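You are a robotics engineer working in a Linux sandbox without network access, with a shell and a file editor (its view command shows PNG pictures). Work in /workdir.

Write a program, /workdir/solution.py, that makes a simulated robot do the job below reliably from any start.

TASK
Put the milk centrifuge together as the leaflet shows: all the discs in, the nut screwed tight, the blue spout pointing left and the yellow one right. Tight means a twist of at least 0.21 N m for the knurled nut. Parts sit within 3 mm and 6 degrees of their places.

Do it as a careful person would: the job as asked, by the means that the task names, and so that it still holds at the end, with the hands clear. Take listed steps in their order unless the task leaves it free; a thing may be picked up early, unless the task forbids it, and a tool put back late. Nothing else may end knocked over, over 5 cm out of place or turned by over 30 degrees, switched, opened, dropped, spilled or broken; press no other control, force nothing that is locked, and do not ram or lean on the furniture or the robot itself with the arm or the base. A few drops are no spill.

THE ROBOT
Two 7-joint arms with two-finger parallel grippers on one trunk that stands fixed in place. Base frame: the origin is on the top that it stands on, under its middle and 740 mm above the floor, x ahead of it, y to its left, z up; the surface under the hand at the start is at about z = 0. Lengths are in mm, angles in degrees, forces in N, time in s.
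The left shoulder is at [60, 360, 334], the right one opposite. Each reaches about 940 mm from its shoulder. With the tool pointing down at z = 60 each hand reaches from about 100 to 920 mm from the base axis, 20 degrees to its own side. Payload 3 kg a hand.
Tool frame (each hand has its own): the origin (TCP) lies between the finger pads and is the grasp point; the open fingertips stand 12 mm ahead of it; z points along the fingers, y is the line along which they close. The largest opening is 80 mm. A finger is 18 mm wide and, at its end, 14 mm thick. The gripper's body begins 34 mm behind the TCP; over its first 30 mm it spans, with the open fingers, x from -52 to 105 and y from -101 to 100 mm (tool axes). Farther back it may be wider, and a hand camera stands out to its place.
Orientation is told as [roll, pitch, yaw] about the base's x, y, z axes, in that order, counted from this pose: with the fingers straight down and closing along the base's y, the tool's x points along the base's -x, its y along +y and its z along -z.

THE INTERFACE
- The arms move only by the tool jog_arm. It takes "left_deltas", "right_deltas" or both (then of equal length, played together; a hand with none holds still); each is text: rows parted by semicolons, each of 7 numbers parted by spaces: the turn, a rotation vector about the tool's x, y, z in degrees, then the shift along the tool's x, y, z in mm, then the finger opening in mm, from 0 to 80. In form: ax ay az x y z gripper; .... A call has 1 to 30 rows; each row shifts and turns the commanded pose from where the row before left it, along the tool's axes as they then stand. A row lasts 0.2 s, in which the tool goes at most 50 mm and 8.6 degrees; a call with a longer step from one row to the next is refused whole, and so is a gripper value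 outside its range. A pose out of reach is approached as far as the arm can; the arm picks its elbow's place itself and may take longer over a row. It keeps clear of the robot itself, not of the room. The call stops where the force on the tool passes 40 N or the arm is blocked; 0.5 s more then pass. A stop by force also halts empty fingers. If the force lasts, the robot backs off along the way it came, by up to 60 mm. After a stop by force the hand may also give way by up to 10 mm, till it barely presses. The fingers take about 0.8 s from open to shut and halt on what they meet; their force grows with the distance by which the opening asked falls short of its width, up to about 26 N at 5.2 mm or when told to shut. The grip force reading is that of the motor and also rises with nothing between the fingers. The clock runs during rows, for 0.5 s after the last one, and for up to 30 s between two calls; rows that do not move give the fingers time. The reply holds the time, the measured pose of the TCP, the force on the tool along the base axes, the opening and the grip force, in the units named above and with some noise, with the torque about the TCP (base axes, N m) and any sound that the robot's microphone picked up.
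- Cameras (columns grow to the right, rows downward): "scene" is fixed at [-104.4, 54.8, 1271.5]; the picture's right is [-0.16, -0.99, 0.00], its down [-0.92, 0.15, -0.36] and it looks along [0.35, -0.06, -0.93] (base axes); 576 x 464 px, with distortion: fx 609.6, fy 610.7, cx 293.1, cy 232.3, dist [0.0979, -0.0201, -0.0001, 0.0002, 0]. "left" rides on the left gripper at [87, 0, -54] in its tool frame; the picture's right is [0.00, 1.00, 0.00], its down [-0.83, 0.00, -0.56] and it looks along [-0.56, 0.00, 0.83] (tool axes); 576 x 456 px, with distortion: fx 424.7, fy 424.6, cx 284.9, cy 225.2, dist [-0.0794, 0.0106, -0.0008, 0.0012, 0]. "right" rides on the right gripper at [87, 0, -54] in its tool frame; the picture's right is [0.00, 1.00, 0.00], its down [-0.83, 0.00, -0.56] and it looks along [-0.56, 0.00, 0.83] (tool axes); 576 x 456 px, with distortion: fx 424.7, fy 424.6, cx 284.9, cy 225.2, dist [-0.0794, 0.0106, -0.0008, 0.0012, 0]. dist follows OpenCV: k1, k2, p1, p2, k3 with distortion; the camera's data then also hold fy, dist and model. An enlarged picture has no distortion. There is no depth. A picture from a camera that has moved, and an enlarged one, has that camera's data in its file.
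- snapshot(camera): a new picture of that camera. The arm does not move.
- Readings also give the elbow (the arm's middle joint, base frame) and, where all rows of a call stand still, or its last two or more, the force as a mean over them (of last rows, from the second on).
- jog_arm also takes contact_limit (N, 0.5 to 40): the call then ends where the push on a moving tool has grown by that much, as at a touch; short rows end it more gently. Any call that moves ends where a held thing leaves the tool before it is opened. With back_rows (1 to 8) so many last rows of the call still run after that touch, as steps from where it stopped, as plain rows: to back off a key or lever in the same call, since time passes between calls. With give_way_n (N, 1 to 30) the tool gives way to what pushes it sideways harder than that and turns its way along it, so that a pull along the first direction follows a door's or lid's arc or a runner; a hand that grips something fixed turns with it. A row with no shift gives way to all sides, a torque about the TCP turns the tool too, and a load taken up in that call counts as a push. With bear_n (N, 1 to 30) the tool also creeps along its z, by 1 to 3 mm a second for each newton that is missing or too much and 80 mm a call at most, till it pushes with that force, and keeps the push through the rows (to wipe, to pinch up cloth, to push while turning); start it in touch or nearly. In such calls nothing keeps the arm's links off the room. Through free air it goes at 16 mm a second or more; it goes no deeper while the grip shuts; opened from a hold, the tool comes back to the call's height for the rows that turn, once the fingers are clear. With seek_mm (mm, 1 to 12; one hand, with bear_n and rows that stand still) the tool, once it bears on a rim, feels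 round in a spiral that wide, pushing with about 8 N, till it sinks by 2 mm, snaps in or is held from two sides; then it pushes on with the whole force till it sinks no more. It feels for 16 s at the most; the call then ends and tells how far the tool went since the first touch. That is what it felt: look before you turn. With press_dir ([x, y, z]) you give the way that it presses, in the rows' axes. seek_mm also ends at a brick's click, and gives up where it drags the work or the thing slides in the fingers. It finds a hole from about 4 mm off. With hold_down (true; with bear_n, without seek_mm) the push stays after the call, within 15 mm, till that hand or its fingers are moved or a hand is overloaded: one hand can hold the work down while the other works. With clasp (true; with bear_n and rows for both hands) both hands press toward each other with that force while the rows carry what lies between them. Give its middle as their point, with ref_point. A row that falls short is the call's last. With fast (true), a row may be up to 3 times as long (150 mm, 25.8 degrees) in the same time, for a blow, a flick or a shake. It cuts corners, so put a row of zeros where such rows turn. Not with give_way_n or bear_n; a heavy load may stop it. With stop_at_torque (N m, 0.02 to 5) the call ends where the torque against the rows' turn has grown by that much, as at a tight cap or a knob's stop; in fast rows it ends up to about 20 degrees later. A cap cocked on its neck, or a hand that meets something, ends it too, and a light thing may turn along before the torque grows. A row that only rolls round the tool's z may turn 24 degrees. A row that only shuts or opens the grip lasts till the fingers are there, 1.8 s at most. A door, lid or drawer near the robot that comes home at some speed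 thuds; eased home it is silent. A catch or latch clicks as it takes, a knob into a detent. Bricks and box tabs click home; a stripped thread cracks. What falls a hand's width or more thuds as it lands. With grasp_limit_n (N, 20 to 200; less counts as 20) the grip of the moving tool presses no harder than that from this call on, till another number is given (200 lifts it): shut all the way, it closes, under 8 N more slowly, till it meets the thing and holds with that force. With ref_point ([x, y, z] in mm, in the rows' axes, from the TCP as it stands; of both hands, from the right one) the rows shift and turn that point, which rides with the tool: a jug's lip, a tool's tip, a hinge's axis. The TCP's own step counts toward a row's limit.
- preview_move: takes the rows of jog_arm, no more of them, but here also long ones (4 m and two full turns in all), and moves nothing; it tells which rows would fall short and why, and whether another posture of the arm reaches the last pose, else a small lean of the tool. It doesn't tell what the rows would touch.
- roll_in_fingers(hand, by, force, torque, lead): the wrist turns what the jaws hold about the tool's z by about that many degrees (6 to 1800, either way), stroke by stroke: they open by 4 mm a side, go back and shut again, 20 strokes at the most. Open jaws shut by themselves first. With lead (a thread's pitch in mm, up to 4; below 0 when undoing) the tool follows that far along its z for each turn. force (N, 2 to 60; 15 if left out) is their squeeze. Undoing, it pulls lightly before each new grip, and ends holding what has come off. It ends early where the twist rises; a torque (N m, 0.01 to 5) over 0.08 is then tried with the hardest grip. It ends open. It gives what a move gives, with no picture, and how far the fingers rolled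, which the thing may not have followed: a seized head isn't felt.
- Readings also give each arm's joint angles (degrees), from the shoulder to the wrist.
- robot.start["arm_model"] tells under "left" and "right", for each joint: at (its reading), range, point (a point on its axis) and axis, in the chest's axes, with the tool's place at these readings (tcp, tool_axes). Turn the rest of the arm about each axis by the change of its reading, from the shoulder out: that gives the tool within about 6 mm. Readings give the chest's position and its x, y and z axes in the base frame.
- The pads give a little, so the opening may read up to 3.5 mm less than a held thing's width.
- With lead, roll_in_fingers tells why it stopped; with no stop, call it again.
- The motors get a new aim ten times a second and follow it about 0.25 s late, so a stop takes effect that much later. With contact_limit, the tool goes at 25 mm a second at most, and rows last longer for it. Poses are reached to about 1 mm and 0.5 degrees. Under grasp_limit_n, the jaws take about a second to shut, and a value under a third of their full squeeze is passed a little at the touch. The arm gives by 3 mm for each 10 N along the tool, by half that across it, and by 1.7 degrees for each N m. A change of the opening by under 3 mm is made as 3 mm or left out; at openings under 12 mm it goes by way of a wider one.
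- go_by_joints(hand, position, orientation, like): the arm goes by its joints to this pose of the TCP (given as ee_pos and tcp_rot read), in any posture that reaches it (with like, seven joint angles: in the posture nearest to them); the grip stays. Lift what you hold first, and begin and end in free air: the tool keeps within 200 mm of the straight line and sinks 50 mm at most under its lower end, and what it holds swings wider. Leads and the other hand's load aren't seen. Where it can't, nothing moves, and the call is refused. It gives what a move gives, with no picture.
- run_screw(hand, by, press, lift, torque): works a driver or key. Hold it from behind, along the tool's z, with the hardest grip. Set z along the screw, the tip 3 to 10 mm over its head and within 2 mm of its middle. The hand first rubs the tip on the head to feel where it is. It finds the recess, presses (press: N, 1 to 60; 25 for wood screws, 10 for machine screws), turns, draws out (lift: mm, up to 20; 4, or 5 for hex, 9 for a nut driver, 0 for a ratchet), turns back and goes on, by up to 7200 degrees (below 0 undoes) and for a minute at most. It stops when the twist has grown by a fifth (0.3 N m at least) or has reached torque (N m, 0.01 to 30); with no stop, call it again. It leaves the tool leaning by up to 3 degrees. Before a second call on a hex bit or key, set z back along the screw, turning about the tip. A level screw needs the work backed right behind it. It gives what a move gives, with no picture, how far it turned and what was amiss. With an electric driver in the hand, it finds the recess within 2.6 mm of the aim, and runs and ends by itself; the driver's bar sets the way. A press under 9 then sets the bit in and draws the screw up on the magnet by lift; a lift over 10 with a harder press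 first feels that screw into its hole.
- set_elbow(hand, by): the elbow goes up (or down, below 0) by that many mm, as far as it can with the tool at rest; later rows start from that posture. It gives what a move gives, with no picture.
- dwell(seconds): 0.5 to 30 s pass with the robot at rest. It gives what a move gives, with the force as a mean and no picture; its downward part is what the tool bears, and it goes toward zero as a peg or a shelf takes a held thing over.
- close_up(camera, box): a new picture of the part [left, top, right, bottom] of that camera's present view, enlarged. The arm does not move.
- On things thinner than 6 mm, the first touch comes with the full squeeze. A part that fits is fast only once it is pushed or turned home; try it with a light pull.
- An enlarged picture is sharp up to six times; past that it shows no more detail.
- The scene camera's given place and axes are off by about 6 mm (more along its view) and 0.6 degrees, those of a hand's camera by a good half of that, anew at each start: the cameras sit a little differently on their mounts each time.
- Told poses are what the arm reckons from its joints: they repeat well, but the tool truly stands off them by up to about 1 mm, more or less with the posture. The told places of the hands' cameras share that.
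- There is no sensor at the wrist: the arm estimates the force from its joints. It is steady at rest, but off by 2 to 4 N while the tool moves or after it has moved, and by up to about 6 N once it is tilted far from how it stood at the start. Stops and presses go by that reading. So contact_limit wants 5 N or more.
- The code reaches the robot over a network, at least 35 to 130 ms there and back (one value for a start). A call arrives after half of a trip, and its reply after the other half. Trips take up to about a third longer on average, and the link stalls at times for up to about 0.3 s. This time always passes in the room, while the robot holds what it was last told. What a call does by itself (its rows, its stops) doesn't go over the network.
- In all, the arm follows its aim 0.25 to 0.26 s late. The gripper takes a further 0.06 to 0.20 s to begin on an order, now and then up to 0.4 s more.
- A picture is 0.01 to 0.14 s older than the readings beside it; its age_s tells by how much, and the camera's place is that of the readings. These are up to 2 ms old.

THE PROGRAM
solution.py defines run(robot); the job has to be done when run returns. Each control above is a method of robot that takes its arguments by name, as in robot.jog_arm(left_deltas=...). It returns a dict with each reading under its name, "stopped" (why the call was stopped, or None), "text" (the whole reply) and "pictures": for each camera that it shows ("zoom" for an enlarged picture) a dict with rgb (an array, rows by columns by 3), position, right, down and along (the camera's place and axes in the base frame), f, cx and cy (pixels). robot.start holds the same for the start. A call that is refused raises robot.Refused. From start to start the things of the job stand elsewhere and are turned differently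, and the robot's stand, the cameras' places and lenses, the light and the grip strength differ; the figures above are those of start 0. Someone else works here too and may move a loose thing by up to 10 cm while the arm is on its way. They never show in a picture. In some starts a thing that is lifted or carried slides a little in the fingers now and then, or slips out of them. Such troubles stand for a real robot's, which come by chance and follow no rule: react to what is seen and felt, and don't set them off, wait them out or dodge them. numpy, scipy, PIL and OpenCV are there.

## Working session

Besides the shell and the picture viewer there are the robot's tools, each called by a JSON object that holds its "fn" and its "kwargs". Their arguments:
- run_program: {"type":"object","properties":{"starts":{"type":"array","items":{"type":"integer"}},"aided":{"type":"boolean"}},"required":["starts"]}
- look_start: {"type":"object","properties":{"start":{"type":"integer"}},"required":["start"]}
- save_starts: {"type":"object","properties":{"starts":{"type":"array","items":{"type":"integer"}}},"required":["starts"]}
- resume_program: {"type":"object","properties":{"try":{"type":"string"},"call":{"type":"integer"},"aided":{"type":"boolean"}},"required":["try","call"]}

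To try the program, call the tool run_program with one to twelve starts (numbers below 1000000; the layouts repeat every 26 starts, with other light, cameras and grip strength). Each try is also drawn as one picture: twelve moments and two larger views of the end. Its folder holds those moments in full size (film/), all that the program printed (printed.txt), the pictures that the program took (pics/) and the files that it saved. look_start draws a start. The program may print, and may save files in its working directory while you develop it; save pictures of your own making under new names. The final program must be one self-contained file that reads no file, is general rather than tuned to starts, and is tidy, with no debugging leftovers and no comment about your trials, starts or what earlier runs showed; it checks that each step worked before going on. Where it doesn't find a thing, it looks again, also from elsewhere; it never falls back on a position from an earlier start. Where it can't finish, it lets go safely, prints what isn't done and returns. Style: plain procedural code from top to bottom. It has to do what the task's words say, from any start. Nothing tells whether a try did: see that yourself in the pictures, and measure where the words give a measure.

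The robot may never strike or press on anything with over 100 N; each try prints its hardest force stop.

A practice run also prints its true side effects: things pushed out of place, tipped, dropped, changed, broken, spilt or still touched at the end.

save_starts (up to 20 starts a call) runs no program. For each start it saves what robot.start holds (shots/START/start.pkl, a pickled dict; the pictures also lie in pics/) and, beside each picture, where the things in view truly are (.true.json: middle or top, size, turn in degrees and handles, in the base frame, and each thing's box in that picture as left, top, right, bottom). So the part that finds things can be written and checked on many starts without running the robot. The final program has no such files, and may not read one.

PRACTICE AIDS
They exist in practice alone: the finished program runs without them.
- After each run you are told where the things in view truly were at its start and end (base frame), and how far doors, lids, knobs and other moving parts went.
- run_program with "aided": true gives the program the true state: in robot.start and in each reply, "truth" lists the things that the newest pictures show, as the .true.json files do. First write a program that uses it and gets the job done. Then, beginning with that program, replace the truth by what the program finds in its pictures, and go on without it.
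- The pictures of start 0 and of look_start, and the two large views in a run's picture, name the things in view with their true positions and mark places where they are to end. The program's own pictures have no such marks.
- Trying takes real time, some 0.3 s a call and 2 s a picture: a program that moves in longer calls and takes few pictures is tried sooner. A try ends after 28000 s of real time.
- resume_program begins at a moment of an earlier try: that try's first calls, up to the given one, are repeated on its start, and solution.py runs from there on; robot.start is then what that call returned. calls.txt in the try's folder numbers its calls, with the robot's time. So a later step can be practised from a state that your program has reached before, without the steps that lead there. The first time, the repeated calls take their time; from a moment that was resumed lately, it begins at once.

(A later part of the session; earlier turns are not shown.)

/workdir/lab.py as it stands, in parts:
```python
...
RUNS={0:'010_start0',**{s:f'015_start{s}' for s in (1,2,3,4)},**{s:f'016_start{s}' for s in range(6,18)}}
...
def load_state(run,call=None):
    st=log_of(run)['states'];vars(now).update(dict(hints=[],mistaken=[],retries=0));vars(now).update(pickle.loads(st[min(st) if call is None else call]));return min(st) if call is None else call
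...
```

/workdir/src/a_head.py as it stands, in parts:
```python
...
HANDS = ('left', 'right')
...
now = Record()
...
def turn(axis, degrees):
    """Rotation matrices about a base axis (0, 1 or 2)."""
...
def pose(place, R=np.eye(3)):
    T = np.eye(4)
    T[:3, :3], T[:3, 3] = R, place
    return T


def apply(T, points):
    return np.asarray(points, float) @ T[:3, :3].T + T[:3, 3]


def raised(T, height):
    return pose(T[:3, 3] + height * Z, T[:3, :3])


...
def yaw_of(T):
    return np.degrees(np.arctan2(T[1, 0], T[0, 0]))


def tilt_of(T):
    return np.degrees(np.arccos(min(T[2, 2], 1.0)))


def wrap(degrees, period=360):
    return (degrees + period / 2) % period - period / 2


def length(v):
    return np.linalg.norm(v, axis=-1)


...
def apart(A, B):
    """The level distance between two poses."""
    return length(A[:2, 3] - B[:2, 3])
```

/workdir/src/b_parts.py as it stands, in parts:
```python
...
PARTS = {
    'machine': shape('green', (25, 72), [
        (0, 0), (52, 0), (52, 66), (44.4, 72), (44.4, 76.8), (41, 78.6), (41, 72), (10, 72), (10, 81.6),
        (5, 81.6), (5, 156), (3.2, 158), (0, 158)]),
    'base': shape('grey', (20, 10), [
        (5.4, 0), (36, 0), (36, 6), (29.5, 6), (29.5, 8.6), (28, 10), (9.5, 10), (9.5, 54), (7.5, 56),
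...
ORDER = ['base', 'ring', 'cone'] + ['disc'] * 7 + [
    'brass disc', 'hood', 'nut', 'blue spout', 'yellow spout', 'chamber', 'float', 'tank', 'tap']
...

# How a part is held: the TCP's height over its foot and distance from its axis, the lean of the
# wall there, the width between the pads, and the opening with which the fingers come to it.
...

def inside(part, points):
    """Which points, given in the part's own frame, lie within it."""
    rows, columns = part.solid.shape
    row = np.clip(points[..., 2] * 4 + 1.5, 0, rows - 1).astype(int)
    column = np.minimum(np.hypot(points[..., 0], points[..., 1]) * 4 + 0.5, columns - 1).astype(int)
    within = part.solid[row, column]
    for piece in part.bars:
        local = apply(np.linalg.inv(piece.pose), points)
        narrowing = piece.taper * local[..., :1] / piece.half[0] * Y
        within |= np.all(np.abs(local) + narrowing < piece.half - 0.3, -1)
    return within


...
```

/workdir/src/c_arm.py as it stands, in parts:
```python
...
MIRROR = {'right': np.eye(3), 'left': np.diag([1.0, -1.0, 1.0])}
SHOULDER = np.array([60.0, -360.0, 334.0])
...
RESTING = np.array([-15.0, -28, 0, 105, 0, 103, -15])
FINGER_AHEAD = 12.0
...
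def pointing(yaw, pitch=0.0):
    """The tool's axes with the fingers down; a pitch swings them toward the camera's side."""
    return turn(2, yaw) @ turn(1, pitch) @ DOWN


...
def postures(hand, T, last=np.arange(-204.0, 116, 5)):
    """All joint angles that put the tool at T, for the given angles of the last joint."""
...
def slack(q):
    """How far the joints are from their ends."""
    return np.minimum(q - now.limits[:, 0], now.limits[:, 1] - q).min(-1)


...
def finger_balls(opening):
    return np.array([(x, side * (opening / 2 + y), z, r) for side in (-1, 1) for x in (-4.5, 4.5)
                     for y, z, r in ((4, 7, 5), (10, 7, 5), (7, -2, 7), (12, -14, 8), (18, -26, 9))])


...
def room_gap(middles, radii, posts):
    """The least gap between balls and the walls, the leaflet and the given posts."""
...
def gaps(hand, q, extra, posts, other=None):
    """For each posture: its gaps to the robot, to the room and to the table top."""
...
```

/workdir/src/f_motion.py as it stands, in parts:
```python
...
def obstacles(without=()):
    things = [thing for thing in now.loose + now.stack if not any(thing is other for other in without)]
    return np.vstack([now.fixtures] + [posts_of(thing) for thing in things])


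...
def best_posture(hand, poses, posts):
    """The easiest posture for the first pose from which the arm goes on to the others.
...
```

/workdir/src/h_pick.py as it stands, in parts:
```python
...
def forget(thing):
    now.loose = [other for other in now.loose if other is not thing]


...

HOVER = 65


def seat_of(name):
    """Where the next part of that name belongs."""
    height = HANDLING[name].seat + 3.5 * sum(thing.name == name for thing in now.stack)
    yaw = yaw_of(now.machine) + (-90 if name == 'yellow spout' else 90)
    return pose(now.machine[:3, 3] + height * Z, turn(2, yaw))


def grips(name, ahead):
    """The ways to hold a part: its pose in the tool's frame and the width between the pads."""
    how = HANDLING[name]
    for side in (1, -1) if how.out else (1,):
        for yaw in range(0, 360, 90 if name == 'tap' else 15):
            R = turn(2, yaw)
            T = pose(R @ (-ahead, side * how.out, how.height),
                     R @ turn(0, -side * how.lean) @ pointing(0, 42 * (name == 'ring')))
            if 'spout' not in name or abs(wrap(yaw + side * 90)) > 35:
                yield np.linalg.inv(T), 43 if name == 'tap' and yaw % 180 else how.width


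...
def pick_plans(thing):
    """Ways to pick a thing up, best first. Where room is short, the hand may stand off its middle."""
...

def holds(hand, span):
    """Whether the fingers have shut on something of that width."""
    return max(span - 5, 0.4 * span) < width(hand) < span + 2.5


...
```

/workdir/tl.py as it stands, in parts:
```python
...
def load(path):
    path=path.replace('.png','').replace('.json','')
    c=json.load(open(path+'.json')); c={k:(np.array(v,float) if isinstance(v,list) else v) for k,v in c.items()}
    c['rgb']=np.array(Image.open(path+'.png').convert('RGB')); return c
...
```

View /workdir/start0/pics/000_scene.png

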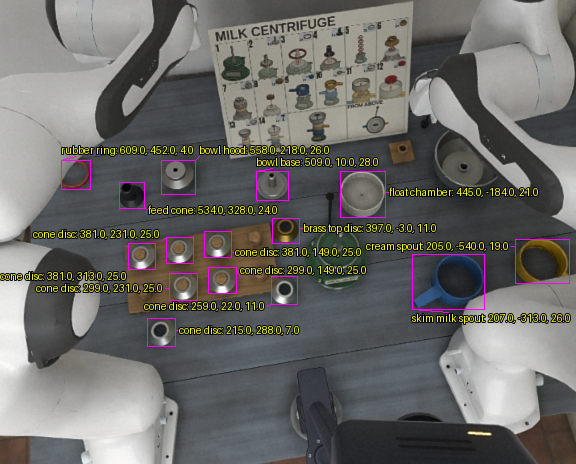

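```bash
cd /workdir; ls runs; nproc; cat show.py; cat t14.py; cat refine.py | head -80; cat tl.py; python3 -c "
import json,glob
d=json.load(open(glob.glob('shots/0/pics/*scene.true.json')[0]))
print(json.dumps(d)[:2500])"
```

```text
002_start0
003_start0
004_start0
005_start0
006_start0
007_start0
008_start0
008_start5
008_start7
009_start0
010_start0
011_start0
012_start0
013_start0
014_start0
015_start1
015_start2
015_start3
015_start4
016_start10
016_start11
016_start12
016_start13
016_start14
016_start15
016_start16
016_start17
016_start6
016_start7
016_start8
016_start9
2
"""show.py run [name filter] [first call] [last call]: logged views with their fits"""
from off import *
import glob
def load_run(r):
    d=glob.glob(f'runs/{r}*/')[0];L=pickle.load(open(d+'log.pkl','rb'));return d,L
def view_at(d,e):
    cs=[int(l.split()[0]) for l in open(d+'calls.txt') if 'snapshot' in l];fs=sorted(glob.glob(d+'pics/*.png'),key=lambda f:int(f.split('/')[-1].split('_')[0]))
    c=tl.load(fs[cs.index(e['call'])-len(cs)]);h=e['camera'];now.reading[h+'_width']=e['width']
    now.corrections[h]=np.linalg.inv(told_pose(c))@e['eye'];now.mounts[h]=np.linalg.inv(e['tool'])@told_pose(c)
    return view_of(h,c)
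OFF=[0]
if __name__=='__main__':
    d,L=load_run(sys.argv[1]);a=sys.argv[2:]
    es=[e for e in L['log'] if (not a or a[0]=='-' or e['name']==a[0]) and (len(a)<2 or e['call']>=int(a[1])) and (len(a)<3 or e['call']<=int(a[2]))][:12]
    tl.grid([overlay(view_at(d,e),[(e['name'],e['pose'])]) for e in es],'v/s.png',4 if len(es)>6 else 3,0.75 if len(es)>6 else 1,['%d %s'%(e['call'],e['name']) for e in es])
from lab import *
for s,r in RUNS.items():
    load_state(r);m=now.machine[:2,3]
    print(s,'machine',m,'yaw',round(yaw_of(now.machine),1),'leaflet',now.leaflet[:2,3]-m,'solids',len(now.solids),[(t.name,*(t.pose[:2,3]).round().astype(int).tolist(),round(float(t.score),2)) for t in now.loose if t.name in('tap','nut','tank')],'min',min((round(float(t.score),2),t.name) for t in now.loose if t.name!='tap'))
from off import *
def soft(view,s):
    k='soft%s'%s
    if not hasattr(view,k): setattr(view,k,cv2.GaussianBlur(view.slopes,(0,0),s))
    return getattr(view,k)
def score(views,part,Ts,s):
    tot=0
    for v,T in zip(views,Ts):
        Tc=np.linalg.inv(eye_of(v))@T
        p,n=seen_edges(v,part,Tc,())
        if not len(p): continue
        sl=sample(soft(v,s),pixels(v,apply(Tc,p)))
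        e=edge_strength(v,sl,n[:,0],n[:,1])
        tot+=e.mean()
    return tot/len(views)
def climb(f,x,steps,rounds=3):
    x=np.array(x,float);b=f(x)
    for r in range(rounds):
        for i in range(len(x)):
            if steps[i]==0: continue
            c=[]
            for d in (-3,-2,-1,-.4,.4,1,2,3):
                y=x.copy();y[i]+=d*steps[i];c.append((f(y),d))
            q,d=max(c)
            if q>b: b=q;x[i]+=d*steps[i]
    return x,b
import numpy as np, json, cv2
from PIL import Image
def load(path):
    path=path.replace('.png','').replace('.json','')
    c=json.load(open(path+'.json')); c={k:(np.array(v,float) if isinstance(v,list) else v) for k,v in c.items()}
    c['rgb']=np.array(Image.open(path+'.png').convert('RGB')); return c
def axes(c): return np.array([c['right'],c['down'],c['along']],float)
def proj(c,P):
    Q=(np.asarray(P,float)-c['position'])@axes(c).T
    x=Q[...,0]/Q[...,2];y=Q[...,1]/Q[...,2]
    if 'dist' in c:
        k1,k2,p1,p2,k3=c['dist'];r2=x*x+y*y;s=1+r2*(k1+r2*(k2+r2*k3))
        x,y=x*s+2*p1*x*y+p2*(r2+2*x*x),y*s+p1*(r2+2*y*y)+2*p2*x*y
    return np.stack([c['cx']+c['f']*x,c['cy']+c.get('fy',c['f'])*y],-1)
def ray(c,uv):
    uv=np.asarray(uv,float);x0=(uv[...,0]-c['cx'])/c['f'];y0=(uv[...,1]-c['cy'])/c.get('fy',c['f']);x,y=x0,y0
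    if 'dist' in c:
        k1,k2,p1,p2,k3=c['dist']
        for _ in range(8):
            r2=x*x+y*y;s=1+r2*(k1+r2*(k2+r2*k3))
            x,y=(x0-2*p1*x*y-p2*(r2+2*x*x))/s,(y0-p1*(r2+2*y*y)-2*p2*x*y)/s
    return np.stack([x,y,np.ones_like(x)],-1)@axes(c)
def atz(c,uv,z):
    d=ray(c,uv);return c['position']+d*((z-c['position'][2])/d[...,2])[...,None]
def grid(ims,out,cols=3,scale=1,labels=None):
    ims=[cv2.resize(i,None,fx=scale,fy=scale,interpolation=cv2.INTER_CUBIC) if scale!=1 else i.copy() for i in ims]
    h=max(i.shape[0] for i in ims);w=max(i.shape[1] for i in ims);rows=(len(ims)+cols-1)//cols
    M=np.zeros((h*rows,w*cols,3),np.uint8)
    for k,i in enumerate(ims):
        if labels: cv2.putText(i,str(labels[k]),(4,14),0,0.5,(255,255,0),1)
        M[k//cols*h:k//cols*h+i.shape[0],k%cols*w:k%cols*w+i.shape[1]]=i
    Image.fromarray(M).save(out)
from scipy.spatial.transform import Rotation as Rot
def grads(c,s=1.0):
    I=cv2.GaussianBlur(np.sqrt(c['rgb'].astype(np.float32)+8)*12,(0,0),s)
    return cv2.Sobel(I,cv2.CV_32F,1,0,scale=1/8),cv2.Sobel(I,cv2.CV_32F,0,1,scale=1/8)
def samp(I,uv):
    sh=uv.shape[:-1];n=int(np.prod(sh));W=1024;pad=(-n)%W
    u=np.concatenate([uv.reshape(-1,2),np.zeros((pad,2))]).astype(np.float32).reshape(-1,W,2)
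    o=cv2.remap(I,u,None,cv2.INTER_LINEAR)
    return o.reshape((-1,)+I.shape[2:])[:n].reshape(sh+I.shape[2:])
def circ(xy,r,z,n=90):
    a=np.linspace(0,2*np.pi,n,endpoint=False);r=np.asarray(r,float)[...,None];z=np.asarray(z,float)[...,None]
    P=np.stack(np.broadcast_arrays(xy[0]+r*np.cos(a),xy[1]+r*np.sin(a),z),-1)
    T=np.stack([-np.sin(a),np.cos(a),0*a],-1)
    return P,T
def cscore(c,g,xy,r,z,n=90,cap=8):
    P,T=circ(xy,r,z,n);uv=proj(c,P);t=proj(c,P+0.1*T)-uv;t/=np.linalg.norm(t,axis=-1,keepdims=True)
    gn=samp(g[0],uv)*t[...,1:2]-samp(g[1],uv)*t[...,0:1];gt=samp(g[0],uv)*t[...,0:1]+samp(g[1],uv)*t[...,1:2]
    m=np.maximum(np.linalg.norm(gn,axis=-1)-2*np.linalg.norm(gt,axis=-1),0)
    return (m/(m+cap)).mean(-1)
def draw(c,xy,cs,scale=1):
    im=c['rgb'].copy()
    if scale!=1: im=cv2.resize(im,None,fx=scale,fy=scale,interpolation=cv2.INTER_CUBIC)
    for r,z in cs:
        for u in (proj(c,circ(xy,r,z,60)[0])+0.5)*scale-0.5: 
            if 0<=u[0]<im.shape[1]-1 and 0<=u[1]<im.shape[0]-1: im[int(round(u[1])),int(round(u[0]))]=(0,255,0)
    return im
def peaks(views,xy,rr,zz,step=0.25,s=1.0,n=90,top=14,xys=None):
    R,Z=np.meshgrid(np.arange(rr[0],rr[1],step),np.arange(zz[0],zz[1],step))
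    S=0
    for k,c in enumerate(views):
        g=grads(c,s);S=S+np.concatenate([cscore(c,g,xy if xys is None else xys[k],R[i:i+20],Z[i:i+20],n) for i in range(0,len(R),20)])/len(views)
    from scipy.ndimage import maximum_filter
    m=(S==maximum_filter(S,size=(int(1.5/step)|1,int(0.8/step)|1)))
    idx=np.argsort(-S[m])[:top]
    return [(float(R[m][i].round(2)),float(Z[m][i].round(2)),round(float(S[m][i]),2)) for i in idx],S
def corrected(c,x):
    """x: shift and turn of the camera in its own axes"""
    A=axes(c);d=dict(c);d['position']=c['position']+np.array(x[:3])@A
    A2=Rot.from_rotvec(x[3:6],degrees=True).as_matrix().T@A
    d['right'],d['down'],d['along']=A2;return d
def edgepts(c,g,xy,r,z,w=4,n=90,thr=3):
    P,T=circ(xy,r,z,n);uv=proj(c,P);t=proj(c,P+0.1*T)-uv;t/=np.linalg.norm(t,axis=-1,keepdims=True);nr=np.stack([t[:,1],-t[:,0]],-1)
    o=np.arange(-w,w+.01,0.25);U=uv[:,None]+o[None,:,None]*nr[:,None]
    m=np.linalg.norm(samp(g[0],U)*nr[:,None,0:1]+samp(g[1],U)*nr[:,None,1:2],axis=-1)
    k=m.argmax(1);ok=(k>0)&(k<len(o)-1)&(m.max(1)>thr)
    return np.linspace(0,2*np.pi,n,endpoint=False)[ok],U[np.arange(n),k][ok],nr[ok]
{"time_s": 0.0, "things": [{"name": "bowl base", "centre": [509.0, 10.0, 28.0], "size": [72.0, 72.0, 56.0], "yaw": 114.0, "tilt": 0, "foot_top_z": [0.0, 56.0], "box": [256, 171, 288, 200]}, {"name": "rubber ring", "centre": [609.0, 452.0, 4.0], "size": [71.0, 71.0, 8.0], "yaw": 42.0, "tilt": 0, "foot_top_z": [0.0, 8.0], "box": [61, 160, 90, 189]}, {"name": "feed cone", "centre": [534.0, 328.0, 24.0], "size": [56.0, 56.0, 48.0], "yaw": -1.0, "tilt": 0, "foot_top_z": [0.0, 48.0], "box": [119, 182, 144, 208]}, {"name": "cone disc", "centre": [215.0, 288.0, 7.0], "size": [58.0, 58.0, 13.0], "yaw": 165.0, "tilt": 0, "foot_top_z": [0.0, 13.0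], "box": [147, 318, 175, 346]}, {"name": "cone disc", "centre": [299.0, 231.0, 25.0], "size": [58.0, 58.0, 13.0], "yaw": -90.0, "tilt": 0, "foot_top_z": [18.0, 32.0], "box": [169, 273, 197, 300]}, {"name": "cone disc", "centre": [299.0, 149.0, 25.0], "size": [58.0, 58.0, 13.0], "yaw": -90.0, "tilt": 0, "foot_top_z": [18.0, 32.0], "box": [208, 267, 236, 293]}, {"name": "cone disc", "centre": [259.0, 22.0, 11.0], "size": [58.0, 58.0, 13.0], "yaw": 141.0, "tilt": 9, "foot_top_z": [0.0, 22.0], "box": [271, 276, 297, 304]}, {"name": "cone disc", "centre": [381.0, 313.0, 25.0], "size": [58.0, 58.0, 13.0], "yaw": -90.0, "tilt": 0, "foot_top_z": [18.0, 32.0], "box": [128, 243, 155, 269]}, {"name": "cone disc", "centre": [381.0, 231.0, 25.0], "size": [58.0, 58.0, 13.0], "yaw": -90.0, "tilt": 0, "foot_top_z": [18.0, 32.0], "box": [166, 237, 193, 263]}, {"name": "cone disc", "centre": [381.0, 149.0, 25.0], "size": [58.0, 58.0, 13.0], "yaw": -90.0, "tilt": 0, "foot_top_z": [18.0, 32.0], "box": [204, 231, 231, 257]}, {"name": "brass top disc", "centre": [397.0, -3.0, 11.0], "size": [58.0, 58.0, 22.0], "yaw": -42.0, "tilt": 0, "foot_top_z": [0.0, 22.0], "box": [272, 218, 299, 243]}, {"name": "bowl hood", "centre": [558.0, 218.0, 26.0], "size": [72.0, 72.0, 52.0], "yaw": -132.0, "tilt": 0, "foot_top_z": [0.0, 52.0], "box": [161, 160, 195, 194]}, {"name": "skim milk spout", "centre": [207.0, -313.0, 26.0], "size": [153.0, 97.0, 52.0], "yaw": -69.0, "tilt": 0, "foot_top_z": [0.0, 52.0], "box": [412, 254, 484, 309]}, {"name": "cream spout", "centre": [205.0, -540.0, 19.0], "size": [153.0, 97.0, 38.0], "yaw": -143.0, "tilt": 0, "foot_top_z": [0.0, 38.0], "box": [515, 239, 569, 283]}, {"name": "float chamber", "centre": [445.0, -184.0, 21.0], "size": [97.0, 97.0, 42.0], "yaw": -143.0, "tilt":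 0, "foot_top_z": [0.0, 42.0], "box": [340, 171, 385,
```

```bash
cd /workdir; cat > t15.py <<'EOF'
"""offline: pick plans for every part in every logged layout"""
from lab import *
starts=[int(a) for a in sys.argv[1:]] or list(RUNS)
for s in starts:
    load_state(RUNS[s]);t0=time.time();out=[]
    for h in HANDS: now.reading[h+'_joint angles']=RESTING;now.reading[h+'_width']=80
    for name in ORDER:
        things=[t for t in now.loose if t.name==name]
        if not things:
            out.append(name+':absent');now.stack.append(Record(name=name,pose=seat_of(name)));continue
        thing=max(things,key=lambda t:t.pose[2,3])
        plans=pick_plans(thing)
        if not plans or plans[0].ease<45 or plans[0].room<1:
            out.append('%s@%s d%.0f t%.0f y%.0f: %s'%(name,thing.pose[:3,3].round().astype(int).tolist(),apart(thing.pose,now.machine),tilt_of(thing.pose),yaw_of(thing.pose),('ease %.0f room %.1f'%(plans[0].ease,plans[0].room)) if plans else 'NONE'))
        forget(thing);now.stack.append(Record(name=name,pose=seat_of(name)))
    print(s,'%.0fs'%(time.time()-t0),now.machine[:2,3]);[print('   ',o) for o in out]
EOF
(timeout 570 python3 t15.py 0 1 2 3 4 6 7 8 > v/a.txt 2>&1 &) ; timeout 570 python3 t15.py 9 10 11 12 13 14 15 16 17 > v/b.txt 2>&1; sleep 5; cat v/a.txt v/b.txt
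```

```text
0 12s [ 309.6 -100.5]
1 12s [ 310.1 -100.4]
    yellow spout@[157, -499, 0] d427 t0 y179: NONE
2 13s [309.1  -0.4]
    disc@[249, 400, 4] d405 t8 y0: NONE
    brass disc@[390, 55, -1] d98 t1 y-0: ease 24 room 6.2
3 15s [310.5 -99.6]
    disc@[276, 388, 0] d489 t5 y0: ease 39 room 7.5
4 14s [311.2 -49.9]
    disc@[263, 406, 18] d458 t0 y0: ease 7 room 6.8
    disc@[332, 38, 4] d90 t8 y-0: NONE
6 14s [309.4  48.9]
    disc@[204, 476, 1] d440 t0 y0: ease 37 room 37.4
7 14s [ 309.5 -199.6]
    yellow spout@[101, -580, 0] d434 t0 y-5: ease 44 room 99.0
8 14s [309.9  -0.5]
    disc@[220, 391, 0] d402 t0 y0: NONE
    disc@[195, 282, -1] d305 t0 y-0: ease 36 room 18.1
9 13s [309.9 -49.5]
    disc@[219, 369, 0] d428 t0 y-0: NONE
10 12s [ 309.7 -200.4]
    yellow spout@[101, -495, 0] d361 t0 y-84: NONE
11 13s [309.2 100.6]
    disc@[267, 400, 18] d302 t0 y0: ease 9 room 6.8
    disc@[299, 195, 3] d95 t4 y0: NONE
12 13s [ 309.6 -200.3]
    disc@[206, 101, -1] d318 t0 y0: ease 32 room -2.1
    tap:absent
13 13s [309.6  -0.3]
    disc@[248, 363, 18] d369 t0 y0: NONE
    disc@[202, 490, 0] d502 t7 y0: ease -284 room -25.8
14 14s [309.6   0.3]
    disc@[356, 500, -1] d502 t0 y-0: ease 55 room -0.2
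15 12s [ 309.9 -100.3]
    tap:absent
16 13s [310.3   0.6]
    disc@[233, 382, 18] d389 t0 y0: NONE
    disc@[208, 65, -2] d121 t1 y-0: ease -38 room -8.5
    tap:absent
17 12s [309.5 100.3]
    disc@[193, 486, -1] d403 t1 y-0: ease -56 room -5.2
```

```bash
cd /workdir; ls runs/014_start0 runs/014_start0/film; grep -n "blue\|yellow\|chamber\|float\|tank\|tap\|lowered\|level\|top \|under" runs/014_start0/printed.txt | tail -90 | cut -c1-200
```

```text
runs/014_start0:
calls.txt
film
film.png
log.pkl
pics
printed.txt
solution.py

runs/014_start0/film:
00_318s.png
01_335s.png
02_375s.png
03_396s.png
04_417s.png
05_463s.png
06_532s.png
07_628s.png
08_664s.png
09_700s.png
10_778s.png
11_813s.png
11:337|439 lowered True [-0.2  0.4 -0.9] end 93.00 [-0.8, 1.7, -0.8]
24:362|468 lowered True [ 1.4 -0.4  9.9] end 154 [5.1, -1.3, 0.0]
79:370|632 ===== blue spout
80:370|632 pick blue spout left [ 28.7  59.4  60.   92.5 -56.7  63.1 -99. ] 82.27 99
81:374|641 measured blue spout [ 216.4 -339.7   -1.7] [-0.9  0.4 -1.7] tilt 0.00 0.38
82:376|642 measured blue spout [ 216.5 -339.2   -1.5] [0.1 0.5 0.2] tilt 0.00 0.32
85:384|651 in hand blue spout [-0.4 -1.5  0.4] [-0.7 -0.9  0.5] 0.51 3.10
86:384|651 place blue spout [ -29.8    7.9   87.2  132.3  -12.    47.2 -159. ] 48.96
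87:386|654 in hand blue spout [-0.   0.1  0.1] [ 0.1 -0.1  0. ] 0.52 3.10
88:388|656 in hand blue spout [ 0.1 -0.2 -0.6] [ 0.1 -0.2 -0.2] 0.30 3.10
89:389|657 lowered False [ 0.9  0.6 19. ] end 90.44 [-1.0, 1.5, -0.5]
90:390|657 in hand blue spout [-0.3  0.4  0.9] [0.2 0.4 0.4] 0.32 3.10
91:394|661 seated blue spout [-0.2 -0.4 69.4] 0.52 88.54 0.44
92:394|661 ===== yellow spout
93:394|661 pick yellow spout right [  11.9   12.4  -54.3  152.1 -153.3  -22.8    1. ] 70.48 99
94:400|674 measured yellow spout [ 227.2 -523.1   -1.5] [-0.6  0.4 -1.5] tilt 0.00 0.38
95:402|676 measured yellow spout [ 227.4 -523.4   -1.4] [ 0.2 -0.2  0.1] tilt 0.00 0.33
98:409|684 in hand yellow spout [ 0.  -1.9 -1.8] [ 0.5  0.3 -0. ] 0.38 2.70
99:409|684 place yellow spout [  38.8  -15.3   10.8  153.3    4.4   42.3 -119. ] 50.38
101:416|695 in hand yellow spout [ 0.   0.  -0.1] [ 0.1 -0.  -0.1] 0.38 2.70
102:419|698 in hand yellow spout [-0.4  0.2  2.2] [0.1 1.6 0.7] 0.30 2.70
103:420|700 lowered False [ 0.3  0.2 -1.7] end 116.00 [-0.7, -0.8, 2.7]
104:421|700 in hand yellow spout [ 0.6 -1.  -0.5] [-0.8 -3.5 -0.8] 0.27 2.70
105:425|704 seated yellow spout [ -1.   -0.7 116. ] 1.00 -89.70 0.35
106:425|704 ===== chamber
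107:425|704 pick chamber right [ 22.2  12.1   2.6 143.3  -1.3  24.6 -94. ] 101.46 51.78
108:428|708 measured chamber [ 444.9 -183.9   -1.1] [-0.3  0.6 -1.1] tilt 0.00 0.42
109:430|710 measured chamber [ 444.8 -183.9   -1.1] [-0.2 -0.   0. ] tilt 0.00 0.33
112:437|718 in hand chamber [ 1.4 -1.7 -0.1] [ 0.3 -0.7  0. ] 0.41 2.30
113:437|718 place chamber [ 31.1 -15.6  14.1 152.5   4.4  43.  -79. ] 55.78
114:441|722 in hand chamber [ 0.5 -0.3  0.1] [-0.6 -1.3  0. ] 0.41 2.30
115:443|723 in hand chamber [-0.4  0.2 -0.2] [0.7 1.3 0. ] 0.47 2.30
116:444|725 lowered False [-0.3  0.  -2. ] end 149.00 [0.9, -0.6, 2.2]
117:445|725 in hand chamber [ 0.5 -0.2  0.2] [-0.8 -1.4  0. ] 0.41 2.30
118:449|729 seated chamber [ -1.2  -0.7 148.6] 0.30 0.00 0.37
119:449|729 ===== float
120:449|729 pick float right [ -15.6   27.2    1.   121.8   -0.8   31.  -119. ] 95.88 40.92
121:453|736 measured float [ 616.2 -504.9   -2.2] [ 0.2 -0.3 -2.2] tilt 0.00 0.48
122:455|736 measured float [ 616.1 -504.6   -2.9] [-0.1  0.3 -0.6] tilt 0.00 0.34
125:465|747 in hand float [-1.7 -0.1 -1.4] [ 0.3  2.6 -0. ] 0.38 49.10
126:465|747 place float [  45.5  -22.6    0.6  157.9    0.    47.2 -179. ] 47.40
127:468|751 in hand float [ 0.1 -0.  -0.1] [-0.2  0.1  0. ] 0.39 49.10
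128:470|752 in hand float [-0.2 -0.   0.2] [ 0.4 -0.2  0. ] 0.39 49.10
129:471|754 lowered True [0.1 0.4 8.5] end 167.00 [1.1, 0.7, 0.9]
130:472|754 in hand float [ 0.9  0.1 -0.6] [-1.1 -2.8  0. ] 0.28 49.10
131:476|759 seated float [ -0.   -0.7 166.3] 0.34 120.00 0.43
132:476|759 ===== tank
133:476|759 pick tank right [  4.6  14.2 -11.9 131.4   2.4  44.6 -99. ] 100.51 24.65
134:479|764 measured tank [ 476.7 -426.8   -0.8] [ 0.6 -0.5 -0.8] tilt 0.00 0.38
135:481|765 measured tank [ 477.1 -427.5   -0.6] [ 0.5 -0.7  0.2] tilt 0.00 0.31
138:488|773 in hand tank [ 4.6 -1.8  2.3] [-2.5 -2.  -0. ] 0.42 2.00
139:488|773 place tank [ 36.  -16.2   2.2 140.6   4.   62.8 -54. ] 55.88
140:492|779 in hand tank [-0.3 -0.3 -2.4] [0.7 1.5 0. ] 0.37 2.00
141:495|781 in hand tank [ 0.  -0.  -0.1] [ 0.  0. -0.] 0.40 2.00
142:496|783 lowered False [ 0.1  0.5 -3.2] end 186.00 [1.2, 0.0, -0.7]
143:497|783 in hand tank [ 0.1 -0.  -0.1] [-0.1 -0.   0. ] 0.40 2.00
144:501|787 seated tank [ -2.3   0.9 185.3] 0.15 0.00 0.41
145:501|787 ===== tap
146:501|787 pick tap right [  7.2  16.   -8.  128.5   3.8  35.6 -64. ] 100.54 28.94
147:504|790 measured tap [ 603.9 -369.8    0. ] [-0.3 -0.9  0. ] tilt 0.00 0.43
148:506|791 measured tap [ 604.  -369.1   -0.3] [ 0.1  0.7 -0.3] tilt 0.00 0.44
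151:513|799 in hand tap [-1.7 -0.8  1.1] [-0.4 -0.7  0.1] 0.38 13.30
152:513|799 place tap [  0.2 -44.7  41.7 150.6  29.3  68.9 -69. ] 52.97
153:516|803 in hand tap [-0.  -0.1  1.7] [-0.1 -0.6 -1.2] 0.48 13.30
154:518|804 in hand tap [-1.3  0.2 -0.3] [0.2 1.4 1. ] 0.51 13.30
155:519|806 lowered True [ 0.8 -0.9  4.1] end 198.00 [-0.1, -1.4, 0.7]
156:520|806 in hand tap [-0.  -0.1 -0. ] [-0.1  0.   0.3] 0.57 13.30
157:524|811 seated tap [ -1.2   0.4 200.1] 0.45 96.91 0.32
```

```bash
cd /workdir; python3 - <<'EOF'
import re
s=open('src/b_parts.py').read()
a=s.index('# How a part is held');b=s.index('def inside')
s=s[:a]+'''# How a part is held: the fingertips' height over its foot and distance from its axis, the lean of
# the wall there, the width between the pads, and how much wider the fingers come to it.
# Then, on the machine: the height of its foot, and the height where its foot meets the guide.
FIELDS = ('tips', 'out', 'lean', 'width', 'spare', 'seat', 'entry')
HANDLING = {name: Record(**dict(zip(FIELDS, values))) for name, *values in [
    ('base', 35, 0, 0, 19, 21, 82, 158),
    ('ring', 1.6, 32.75, 0, 5.5, 16, 87.6, 92),
    ('cone', 26, 0, 0, 26.4, 20, 92, 138),
    ('disc', -1.5, 0, 0, 58, 12, 95.2, 139.5),
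    ('brass disc', 14.5, 0, 0, 36, 18, 119.5, 139.5),
    ('hood', 43, 0, 0, 44, 18, 96, 118),
    ('nut', 2, 0, 0, 32, 16, 148, 158),
    ('blue spout', 36, 46.9, 0, 3.4, 16, 72, 79),
    ('yellow spout', 23, 46.9, 0, 3.4, 16, 118, 124),
    ('chamber', 27, 46.9, 0, 3.4, 16, 150, 156),
    ('float', 7, 0, 0, 50, 16, 168, 182),
    ('tank', 56, 73, 10, 2.6, 17, 186, 192),
    ('tap', 67, 0, 0, 13, 21, 198, 210)]}


'''+s[b:]
open('src/b_parts.py','w').write(s)

s=open('src/h_pick.py').read()
a=s.index('def grips(');b=s.index('def holds(')
s=s[:a]+'''def grips(name, pitch):
    """The ways to hold a part with the hand at that pitch.

    Each has the part's pose in the tool's frame, the width between the pads, and whether the
    part can be put into the machine with it.
    """
    how = HANDLING[name]
    corner = turn(1, pitch) @ (9, 0, -FINGER_AHEAD) * (pitch > 0, 0, 1)
    final = {'ring': pitch > 40, 'nut': pitch == 0, 'float': pitch == 0, 'blue spout': False}.get(name, True)
    for side in (1, -1) if how.out else (1,):
        for yaw in range(0, 360, 90 if name == 'tap' else 15):
            R = turn(2, yaw)
            T = pose(R @ ((0, side * how.out, how.tips) - corner), R @ turn(0, -side * how.lean) @ pointing(0, pitch))
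            if 'spout' not in name or abs(wrap(yaw + side * 90)) > 35:
                yield Record(pose=np.linalg.inv(T), span=43 if name == 'tap' and yaw % 180 else how.width, final=final)
    if 'spout' in name:
        yield Record(pose=np.linalg.inv(pose((84 - 0.3 * pitch, 0, 27), pointing(0, pitch))), span=21,
                     final=pitch > 35 or name == 'yellow spout')
        if pitch == 0:
            yield Record(pose=np.linalg.inv(pose((84, 0, 27), pointing(180))), span=21, final=True)


def lowest(name, grip, seat):
    """The lowest height of a held part's foot at which the hand is clear of the machine."""
    if name == 'disc':
        return 127 - np.linalg.inv(grip)[2, 3]
    return seat[2, 3] + (1.5 if name == 'ring' else -2.5)


def placing(hand, name, grip):
    """The easiest way to bring a held part to its seat: the ease, the posture over it and the seat."""
    options = []
    for yaw in {'tap': (0, 180), 'blue spout': (0,), 'yellow spout': (0,)}.get(name, range(0, 360, 30)):
        seat = seat_of(name) @ pose(0 * Z, turn(2, yaw))
        low = raised(seat, max(lowest(name, grip, seat) - seat[2, 3], 0)) @ np.linalg.inv(grip)
        high = raised(seat, max(HANDLING[name].entry, 158) + 30 - seat[2, 3]) @ np.linalg.inv(grip)
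        options.append((*best_posture(hand, [high, low], obstacles(now.stack)), seat))
    return max(options, key=lambda option: option[0])


def finger_room(T, opening, posts):
    """The gap between the open fingers at T and what stands round them."""
    balls = finger_balls(opening)
    middles = apply(T, balls[:, :3])
    under = (middles[:, 2] - balls[:, 3]).min() + 2.5
    return min(room_gap(middles, balls[:, 3], posts), 10 * under if under < 0 else 99)


def pick_plans(thing, posts, final=True):
    """Ways to pick a thing up, best first; final ones are those with which it can be put in."""
    how, plans = HANDLING[thing.name], []
    for pitch in PITCHES:
        places = {}
        for index, grip in enumerate(grips(thing.name, pitch)):
            T, opening = thing.pose @ np.linalg.inv(grip.pose), grip.span + how.spare
            room = finger_room(T, opening, posts)
            for hand in HANDS if grip.final or not final else ():
                if length(T[:3, 3] - MIRROR[hand] @ SHOULDER) > 920:
                    continue
                ease, q = best_posture(hand, [raised(T, HOVER), T], posts)
                kind = (hand, index if PARTS[thing.name].bars else round(grip.pose[1, 3]))
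                if ease > -np.inf and kind not in places:
                    places[kind] = placing(hand, thing.name, grip.pose)[0] if final else 50
                if ease > -np.inf and places[kind] > -np.inf:
                    ease += 0.5 * places[kind] + 2 * min(room, 8) + 10 * min(room, 0) - 0.4 * pitch - 20 * (grip.span == 43)
                    plans.append(Record(hand=hand, grip=grip.pose, span=grip.span, opening=opening, posture=q,
                                        ease=ease, room=room, pitch=pitch))
        if any(plan.ease > 50 for plan in plans):
            break
    return sorted(plans, key=lambda plan: -plan.ease)


'''+s[b:]
s=s.replace('HOVER = 65\n','HOVER = 65\nPITCHES = (0, 20, 42)\n')
open('src/h_pick.py','w').write(s)
s=open('t15.py').read()
s=s.replace("plans=pick_plans(thing)","plans=pick_plans(thing,obstacles([thing]))")
s=s.replace("plans[0].room<1:","plans[0].room<1 or (plans[0].pitch and name!='ring') or 'blue' in name:")
s=s.replace("('ease %.0f room %.1f'%(plans[0].ease,plans[0].room)) if plans else 'NONE'","('%s pitch %d span %d ease %.0f room %.1f'%(plans[0].hand,plans[0].pitch,plans[0].span,plans[0].ease,plans[0].room)) if plans else 'NONE relay %s'%[(p.pitch,p.span,round(p.ease)) for p in pick_plans(thing,obstacles([thing]),False)[:1]]")
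open('t15.py','w').write(s)
EOF
(timeout 570 python3 t15.py 0 1 2 3 4 6 7 8 > v/a.txt 2>&1 &) ; timeout 570 python3 t15.py 9 10 11 12 13 14 15 16 17 > v/b.txt 2>&1; sleep 5; cat v/a.txt v/b.txt
```

```text
0 12s [ 309.6 -100.5]
    blue spout@[217, -340, 0] d257 t0 y111: NONE relay [(0, 3.4, 82)]
1 13s [ 310.1 -100.4]
    blue spout@[371, -233, 0] d146 t0 y165: NONE relay [(0, 3.4, 95)]
    yellow spout@[157, -499, 0] d427 t0 y179: right pitch 20 span 3 ease 54 room 99.0
2 12s [309.1  -0.4]
    disc@[249, 400, 4] d405 t8 y0: left pitch 20 span 58 ease 64 room 11.2
    brass disc@[390, 55, -1] d98 t1 y-0: right pitch 20 span 36 ease 83 room 5.0
    blue spout@[132, -210, 0] d275 t0 y52: left pitch 0 span 21 ease 91 room 99.0
3 14s [310.5 -99.6]
    disc@[276, 388, 0] d489 t5 y0: right pitch 20 span 58 ease 79 room 8.6
    blue spout@[204, -186, 0] d137 t0 y-0: NONE relay [(0, 3.4, 93)]
4 15s [311.2 -49.9]
    disc@[263, 406, 18] d458 t0 y0: right pitch 20 span 58 ease 85 room 8.0
    disc@[332, 38, 4] d90 t8 y-0: right pitch 42 span 58 ease 81 room 8.4
    blue spout@[149, -183, 0] d210 t0 y109: NONE relay [(0, 3.4, 94)]
6 12s [309.4  48.9]
    disc@[204, 476, 1] d440 t0 y0: left pitch 20 span 58 ease 54 room 64.5
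    blue spout@[169, -80, 0] d191 t0 y-4: right pitch 0 span 21 ease 64 room 44.1
7 13s [ 309.5 -199.6]
    blue spout@[271, -359, 0] d164 t0 y-102: right pitch 0 span 21 ease 23 room 90.8
    yellow spout@[101, -580, 0] d434 t0 y-5: right pitch 20 span 3 ease 62 room 99.0
8 15s [309.9  -0.5]
    disc@[220, 391, 0] d402 t0 y0: NONE relay []
    disc@[195, 282, -1] d305 t0 y-0: right pitch 42 span 58 ease 61 room 18.4
    blue spout@[175, -245, 0] d280 t0 y12: left pitch 0 span 21 ease 91 room 73.8
9 14s [309.9 -49.5]
    disc@[219, 369, 0] d428 t0 y-0: NONE relay []
    blue spout@[294, -286, 0] d237 t0 y-178: NONE relay [(0, 3.4, 94)]
10 11s [ 309.7 -200.4]
    blue spout@[271, -362, 0] d166 t0 y-66: right pitch 0 span 21 ease 63 room 99.0
    yellow spout@[101, -495, 0] d361 t0 y-84: right pitch 42 span 3 ease 31 room 99.0
11 14s [309.2 100.6]
    disc@[267, 400, 18] d302 t0 y0: right pitch 20 span 58 ease 86 room 8.0
    disc@[299, 195, 3] d95 t4 y0: NONE relay []
    blue spout@[269, -72, 0] d177 t0 y136: NONE relay [(0, 3.4, 95)]
12 12s [ 309.6 -200.3]
    disc@[206, 101, -1] d318 t0 y0: right pitch 20 span 58 ease 84 room 9.9
    blue spout@[251, -357, 0] d167 t0 y-52: right pitch 0 span 21 ease 64 room 84.5
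    tap:absent
13 13s [309.6  -0.3]
    disc@[248, 363, 18] d369 t0 y0: right pitch 20 span 58 ease 56 room 8.0
    disc@[202, 490, 0] d502 t7 y0: left pitch 42 span 58 ease 55 room 6.9
    blue spout@[224, -176, 0] d195 t0 y-138: NONE relay [(0, 3.4, 94)]
14 14s [309.6   0.3]
    disc@[356, 500, -1] d502 t0 y-0: left pitch 0 span 58 ease 55 room -0.2
    blue spout@[286, -212, 0] d214 t0 y97: NONE relay [(0, 3.4, 95)]
15 13s [ 309.9 -100.3]
    blue spout@[217, -233, 0] d161 t0 y-155: NONE relay [(0, 3.4, 94)]
    tap:absent
16 14s [310.3   0.6]
    disc@[233, 382, 18] d389 t0 y0: right pitch 42 span 58 ease 77 room 8.5
    disc@[208, 65, -2] d121 t1 y-0: right pitch 20 span 58 ease 36 room -2.9
    blue spout@[254, -165, 0] d175 t0 y-172: left pitch 0 span 21 ease 90 room 99.0
    tap:absent
17 11s [309.5 100.3]
    cone@[235, 334, 0] d246 t0 y0: right pitch 20 span 26 ease 62 room 23.7
    disc@[193, 486, -1] d403 t1 y-0: left pitch 20 span 58 ease 52 room 73.6
    blue spout@[224, -35, 0] d160 t0 y-66: left pitch 0 span 21 ease 74 room 84.8
```

```bash
cd /workdir; cat > t16.py <<'EOF'
from lab import *
def setup(s,upto):
    load_state(RUNS[s])
    for h in HANDS: now.reading[h+'_joint angles']=RESTING;now.reading[h+'_width']=80
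    for name in ORDER[:ORDER.index(upto)]:
        t=[t for t in now.loose if t.name==name]
        if t: forget(t[0])
        now.stack.append(Record(name=name,pose=seat_of(name)))
def why(hand,T,posts):
    q=postures(hand,T)
    if not len(q): return 'no IK'
    g=gaps(hand,q,np.zeros((0,4)),posts,RESTING);w=np.minimum.reduce([slack(q),g[:,0]-2.5,3*g[:,1]+3,3*g[:,2]]);k=w.argmax()
    return 'n%d worst %.0f slack %.0f gaps %s q %s'%(len(q),w[k],slack(q)[k],g[k],q[k].round())
if __name__=='__main__':
  for s in (0,3,7,11,14):
    setup(s,'blue spout');th=[t for t in now.loose if t.name=='blue spout'][0];print('start',s,now.machine[:2,3],th.pose[:2,3],yaw_of(th.pose))
    for p in (0,42):
        for g in grips('blue spout',p):
            if g.final:
                for h in HANDS:
                    print('  ',p,h,'place',round(placing(h,'blue spout',g.pose)[0]) if placing(h,'blue spout',g.pose)[0]>-99 else why(h,seat_of('blue spout')@np.linalg.inv(g.pose),obstacles(now.stack)),'| pick',why(h,th.pose@np.linalg.inv(g.pose),obstacles([th])))
EOF
python3 t16.py; python3 -c "
from lab import *
load_state(RUNS[0]);print(now.limits)"
```

```text
start 0 [ 309.6 -100.5] [ 217.3 -340.1] 111.4147600078673
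   0 left place 54 | pick n27 worst -43 slack 53 gaps [-40.6  64.4  59. ] q [102.  46. -25. 105.  30.  36.  -9.]
   0 right place 43 | pick n26 worst -43 slack 1 gaps [-40.6  64.4  59. ] q [ -20.   15.   29.  173. -129.    9. -154.]
   42 left place 42 | pick n82 worst -28 slack 1 gaps [-25.8  37.4  27.1] q [  79.   49.    6.  119.   25.  -32. -194.]
   42 right place 53 | pick n25 worst -28 slack 1 gaps [-25.8  37.4  27.1] q [ 52.  11.   2. 173. -62.  40.   6.]
start 3 [310.5 -99.6] [ 203.5 -185.8] -0.36883979782068244
   0 left place 54 | pick n27 worst -104 slack 35 gaps [-59.9 -35.6  59. ] q [ 124.   64.  -60.  110.   72.   55. -154.]
   0 right place 43 | pick n82 worst -104 slack 5 gaps [ 41.3 -35.6  59. ] q [  86.   18.  -29.  163.   83.    9. -204.]
   42 left place 41 | pick n23 worst -153 slack 40 gaps [-10.5 -51.9  27.1] q [ 93.  59. -43.  94.  69.  88.  21.]
   42 right place 53 | pick n39 worst -153 slack 18 gaps [-72.6 -51.9  27.1] q [115.  81. -73. 144.  79. 110. -29.]
start 7 [ 309.5 -199.6] [ 271.1 -358.8] -101.67489017190748
   0 left place 54 | pick no IK
   0 right place 36 | pick n39 worst 3 slack 5 gaps [ 5.7 56.2 59. ] q [  -3.   15.    1.  165.  123.   -0. -204.]
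   42 left place 43 | pick no IK
   42 right place 53 | pick n61 worst 7 slack 7 gaps [14.9 64.3 27.1] q [ -3.  15. -31. 167.  71.  49.  -4.]
start 11 [309.2 100.6] [268.7 -71.8] 136.46918200760732
   0 left place 13 | pick n59 worst -1 slack 25 gaps [ 6.9 -1.5 59. ] q [109.  25. -30. 149.  53.  15. -14.]
   0 right place 50 | pick n57 worst -1 slack 5 gaps [52.2 -1.5 59. ] q [  18.   25.   35.  152.  -62.   16. -204.]
   42 left place 13 | pick n47 worst -17 slack 1 gaps [ 9.9 -6.7 27.1] q [ -33.   94.   59.  159. -163.   82.  -89.]
   42 right place 52 | pick n34 worst -17 slack 31 gaps [ 2.5 -6.7 27.1] q [102.  26. -23. 143. -37.  44. -24.]
start 14 [309.6   0.3] [ 286.4 -212. ] 96.75964678852608
   0 left place 46 | pick n33 worst -21 slack 48 gaps [-6.  -7.9 59. ] q [ 99.  36. -29. 126.  39.  27. -44.]
   0 right place 48 | pick n70 worst -21 slack 5 gaps [67.1 -7.9 59. ] q [  39.   15.   -1.  166.  -35.   -0. -204.]
   42 left place 31 | pick n56 worst -52 slack 9 gaps [108.1 -18.5  27.1] q [   2.   58.   51.  123. -155.   16.  -84.]
   42 right place 53 | pick n38 worst -52 slack 26 gaps [-45.7 -18.5  27.1] q [128.  47. -57. 148.  26.  48. -54.]
[[-164.  164.]
 [ -99.   99.]
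 [-164.  164.]
 [   6.  174.]
 [-164.  164.]
 [ -33.  179.]
 [-209.  119.]]
```

```bash
cd /workdir; cat > t17.py <<'EOF'
from t16 import *
for s,xy in ((8,(220,391)),(9,(219,369)),(11,(299,195))):
    setup(s,'disc');th=min(now.loose,key=lambda t:length(t.pose[:2,3]-xy));print('start',s,now.machine[:2,3],th.pose[:3,3],[(t.name,*t.pose[:3,3].round().tolist()) for t in now.loose if apart(t.pose,th.pose)<170])
    for t in [t for t in now.loose if t.name=='disc' and t is not th]: forget(t)
    posts=obstacles([th])
    for p in (0,10,20,30,42,50):
        res=[]
        for k,g in enumerate(grips('disc',p)):
            T=th.pose@np.linalg.inv(g.pose)
            for h in HANDS:
                q=postures(h,T)
                if not len(q): continue
                gp=gaps(h,q,np.zeros((0,4)),posts,RESTING);w=np.minimum.reduce([slack(q),gp[:,0]-2.5,3*gp[:,1]+3,3*gp[:,2]]);j=w.argmax()
                res.append((round(w[j]),h,k*15,round(slack(q)[j]),gp[j].round().tolist(),best_posture(h,[raised(T,HOVER),T],posts)[0].round() if best_posture(h,[raised(T,HOVER),T],posts)[0]>-99 else None,round(finger_room(T,70,posts),1)))
        print(' ',p,sorted(res,key=lambda r:-r[0])[:2])
EOF
python3 t17.py
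```

```text
start 8 [309.9  -0.5] [219.6 391.3  -0.2] [('disc', 293.0, 260.0, 18.0), ('disc', 195.0, 282.0, -1.0), ('disc', 220.0, 391.0, -0.0), ('disc', 374.0, 424.0, 18.0), ('disc', 375.0, 342.0, 18.0)]
  0 [(4, 'left', 195, 4, [6.0, 11.0, 42.0], None, np.float64(12.6)), (3, 'left', 225, 4, [6.0, 7.0, 42.0], None, np.float64(-3.0))]
  10 [(-9, 'left', 165, 2, [-6.0, 28.0, 42.0], None, np.float64(7.9)), (-10, 'left', 180, 3, [-8.0, 28.0, 42.0], None, np.float64(18.7))]
  20 [(-3, 'left', 60, 5, [-0.0, 6.0, 34.0], None, np.float64(-5.8)), (-11, 'left', 315, 1, [-9.0, 5.0, 35.0], None, np.float64(-0.5))]
  30 [(4, 'left', 60, 4, [6.0, 4.0, 25.0], None, np.float64(-6.3)), (-1, 'left', 315, 2, [1.0, 0.0, 26.0], None, np.float64(-2.3))]
  42 [(-5, 'left', 60, 11, [8.0, -3.0, 13.0], None, np.float64(-7.0)), (-11, 'left', 75, 9, [-6.0, -5.0, 13.0], None, np.float64(-9.8))]
  50 [(-17, 'left', 300, 5, [-4.0, -7.0, 5.0], None, np.float64(-7.8)), (-17, 'right', 300, 37, [-4.0, -7.0, 5.0], None, np.float64(-7.8))]
start 9 [309.9 -49.5] [219.2 368.8  -0.1] [('disc', 298.0, 281.0, 18.0), ('disc', 219.0, 369.0, -0.0), ('disc', 380.0, 363.0, 18.0)]
  0 [(1, 'left', 150, 4, [3.0, 14.0, 42.0], None, np.float64(7.3)), (1, 'left', 180, 4, [4.0, 11.0, 42.0], None, np.float64(29.1))]
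  10 [(-10, 'left', 210, 3, [-8.0, 19.0, 42.0], None, np.float64(4.5)), (-10, 'right', 210, 31, [-8.0, 19.0, 42.0], None, np.float64(4.5))]
  20 [(-6, 'left', 315, 1, [-3.0, 12.0, 35.0], None, np.float64(5.7)), (-6, 'right', 315, 8, [-4.0, 12.0, 35.0], None, np.float64(5.7))]
  30 [(1, 'left', 315, 3, [4.0, 6.0, 26.0], None, np.float64(3.9)), (1, 'right', 315, 28, [4.0, 6.0, 26.0], np.float64(-2.0), np.float64(3.9))]
  42 [(-4, 'left', 30, 14, [11.0, -2.0, 13.0], None, np.float64(2.6)), (-10, 'left', 315, 7, [5.0, -4.0, 13.0], None, np.float64(1.8))]
  50 [(-10, 'left', 75, 12, [-8.0, -4.0, 4.0], None, np.float64(-6.4)), (-29, 'left', 30, 17, [25.0, -11.0, 4.0], None, np.float64(0.4))]
start 11 [309.2 100.6] [298.6 194.8   3.1] [('disc', 271.0, 318.0, 18.0), ('disc', 353.0, 322.0, 18.0), ('brass disc', 448.0, 168.0, -0.0), ('disc', 299.0, 195.0, 3.0)]
  0 [(-40, 'left', 315, 13, [42.0, -14.0, 43.0], None, np.float64(-7.7)), (-40, 'right', 315, 38, [-21.0, -14.0, 43.0], None, np.float64(-7.7))]
  10 [(-32, 'left', 135, 3, [38.0, -12.0, 44.0], None, np.float64(-10.2)), (-32, 'right', 135, 54, [-29.0, -12.0, 44.0], None, np.float64(-10.2))]
  20 [(-9, 'left', 135, 8, [-1.0, -4.0, 41.0], None, np.float64(-8.0)), (-9, 'right', 135, 56, [-3.0, -4.0, 41.0], None, np.float64(-8.0))]
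  30 [(-6, 'left', 135, 9, [5.0, -3.0, 32.0], None, np.float64(-6.2)), (-6, 'right', 135, 55, [11.0, -3.0, 32.0], None, np.float64(-6.2))]
  42 [(-3, 'left', 75, 13, [39.0, -2.0, 20.0], None, np.float64(-4.9)), (-3, 'right', 75, 34, [4.0, -2.0, 20.0], None, np.float64(-4.9))]
  50 [(-19, 'left', 75, 15, [56.0, -7.0, 11.0], None, np.float64(-4.9)), (-19, 'right', 75, 6, [11.0, -7.0, 11.0], None, np.float64(-4.9))]
```

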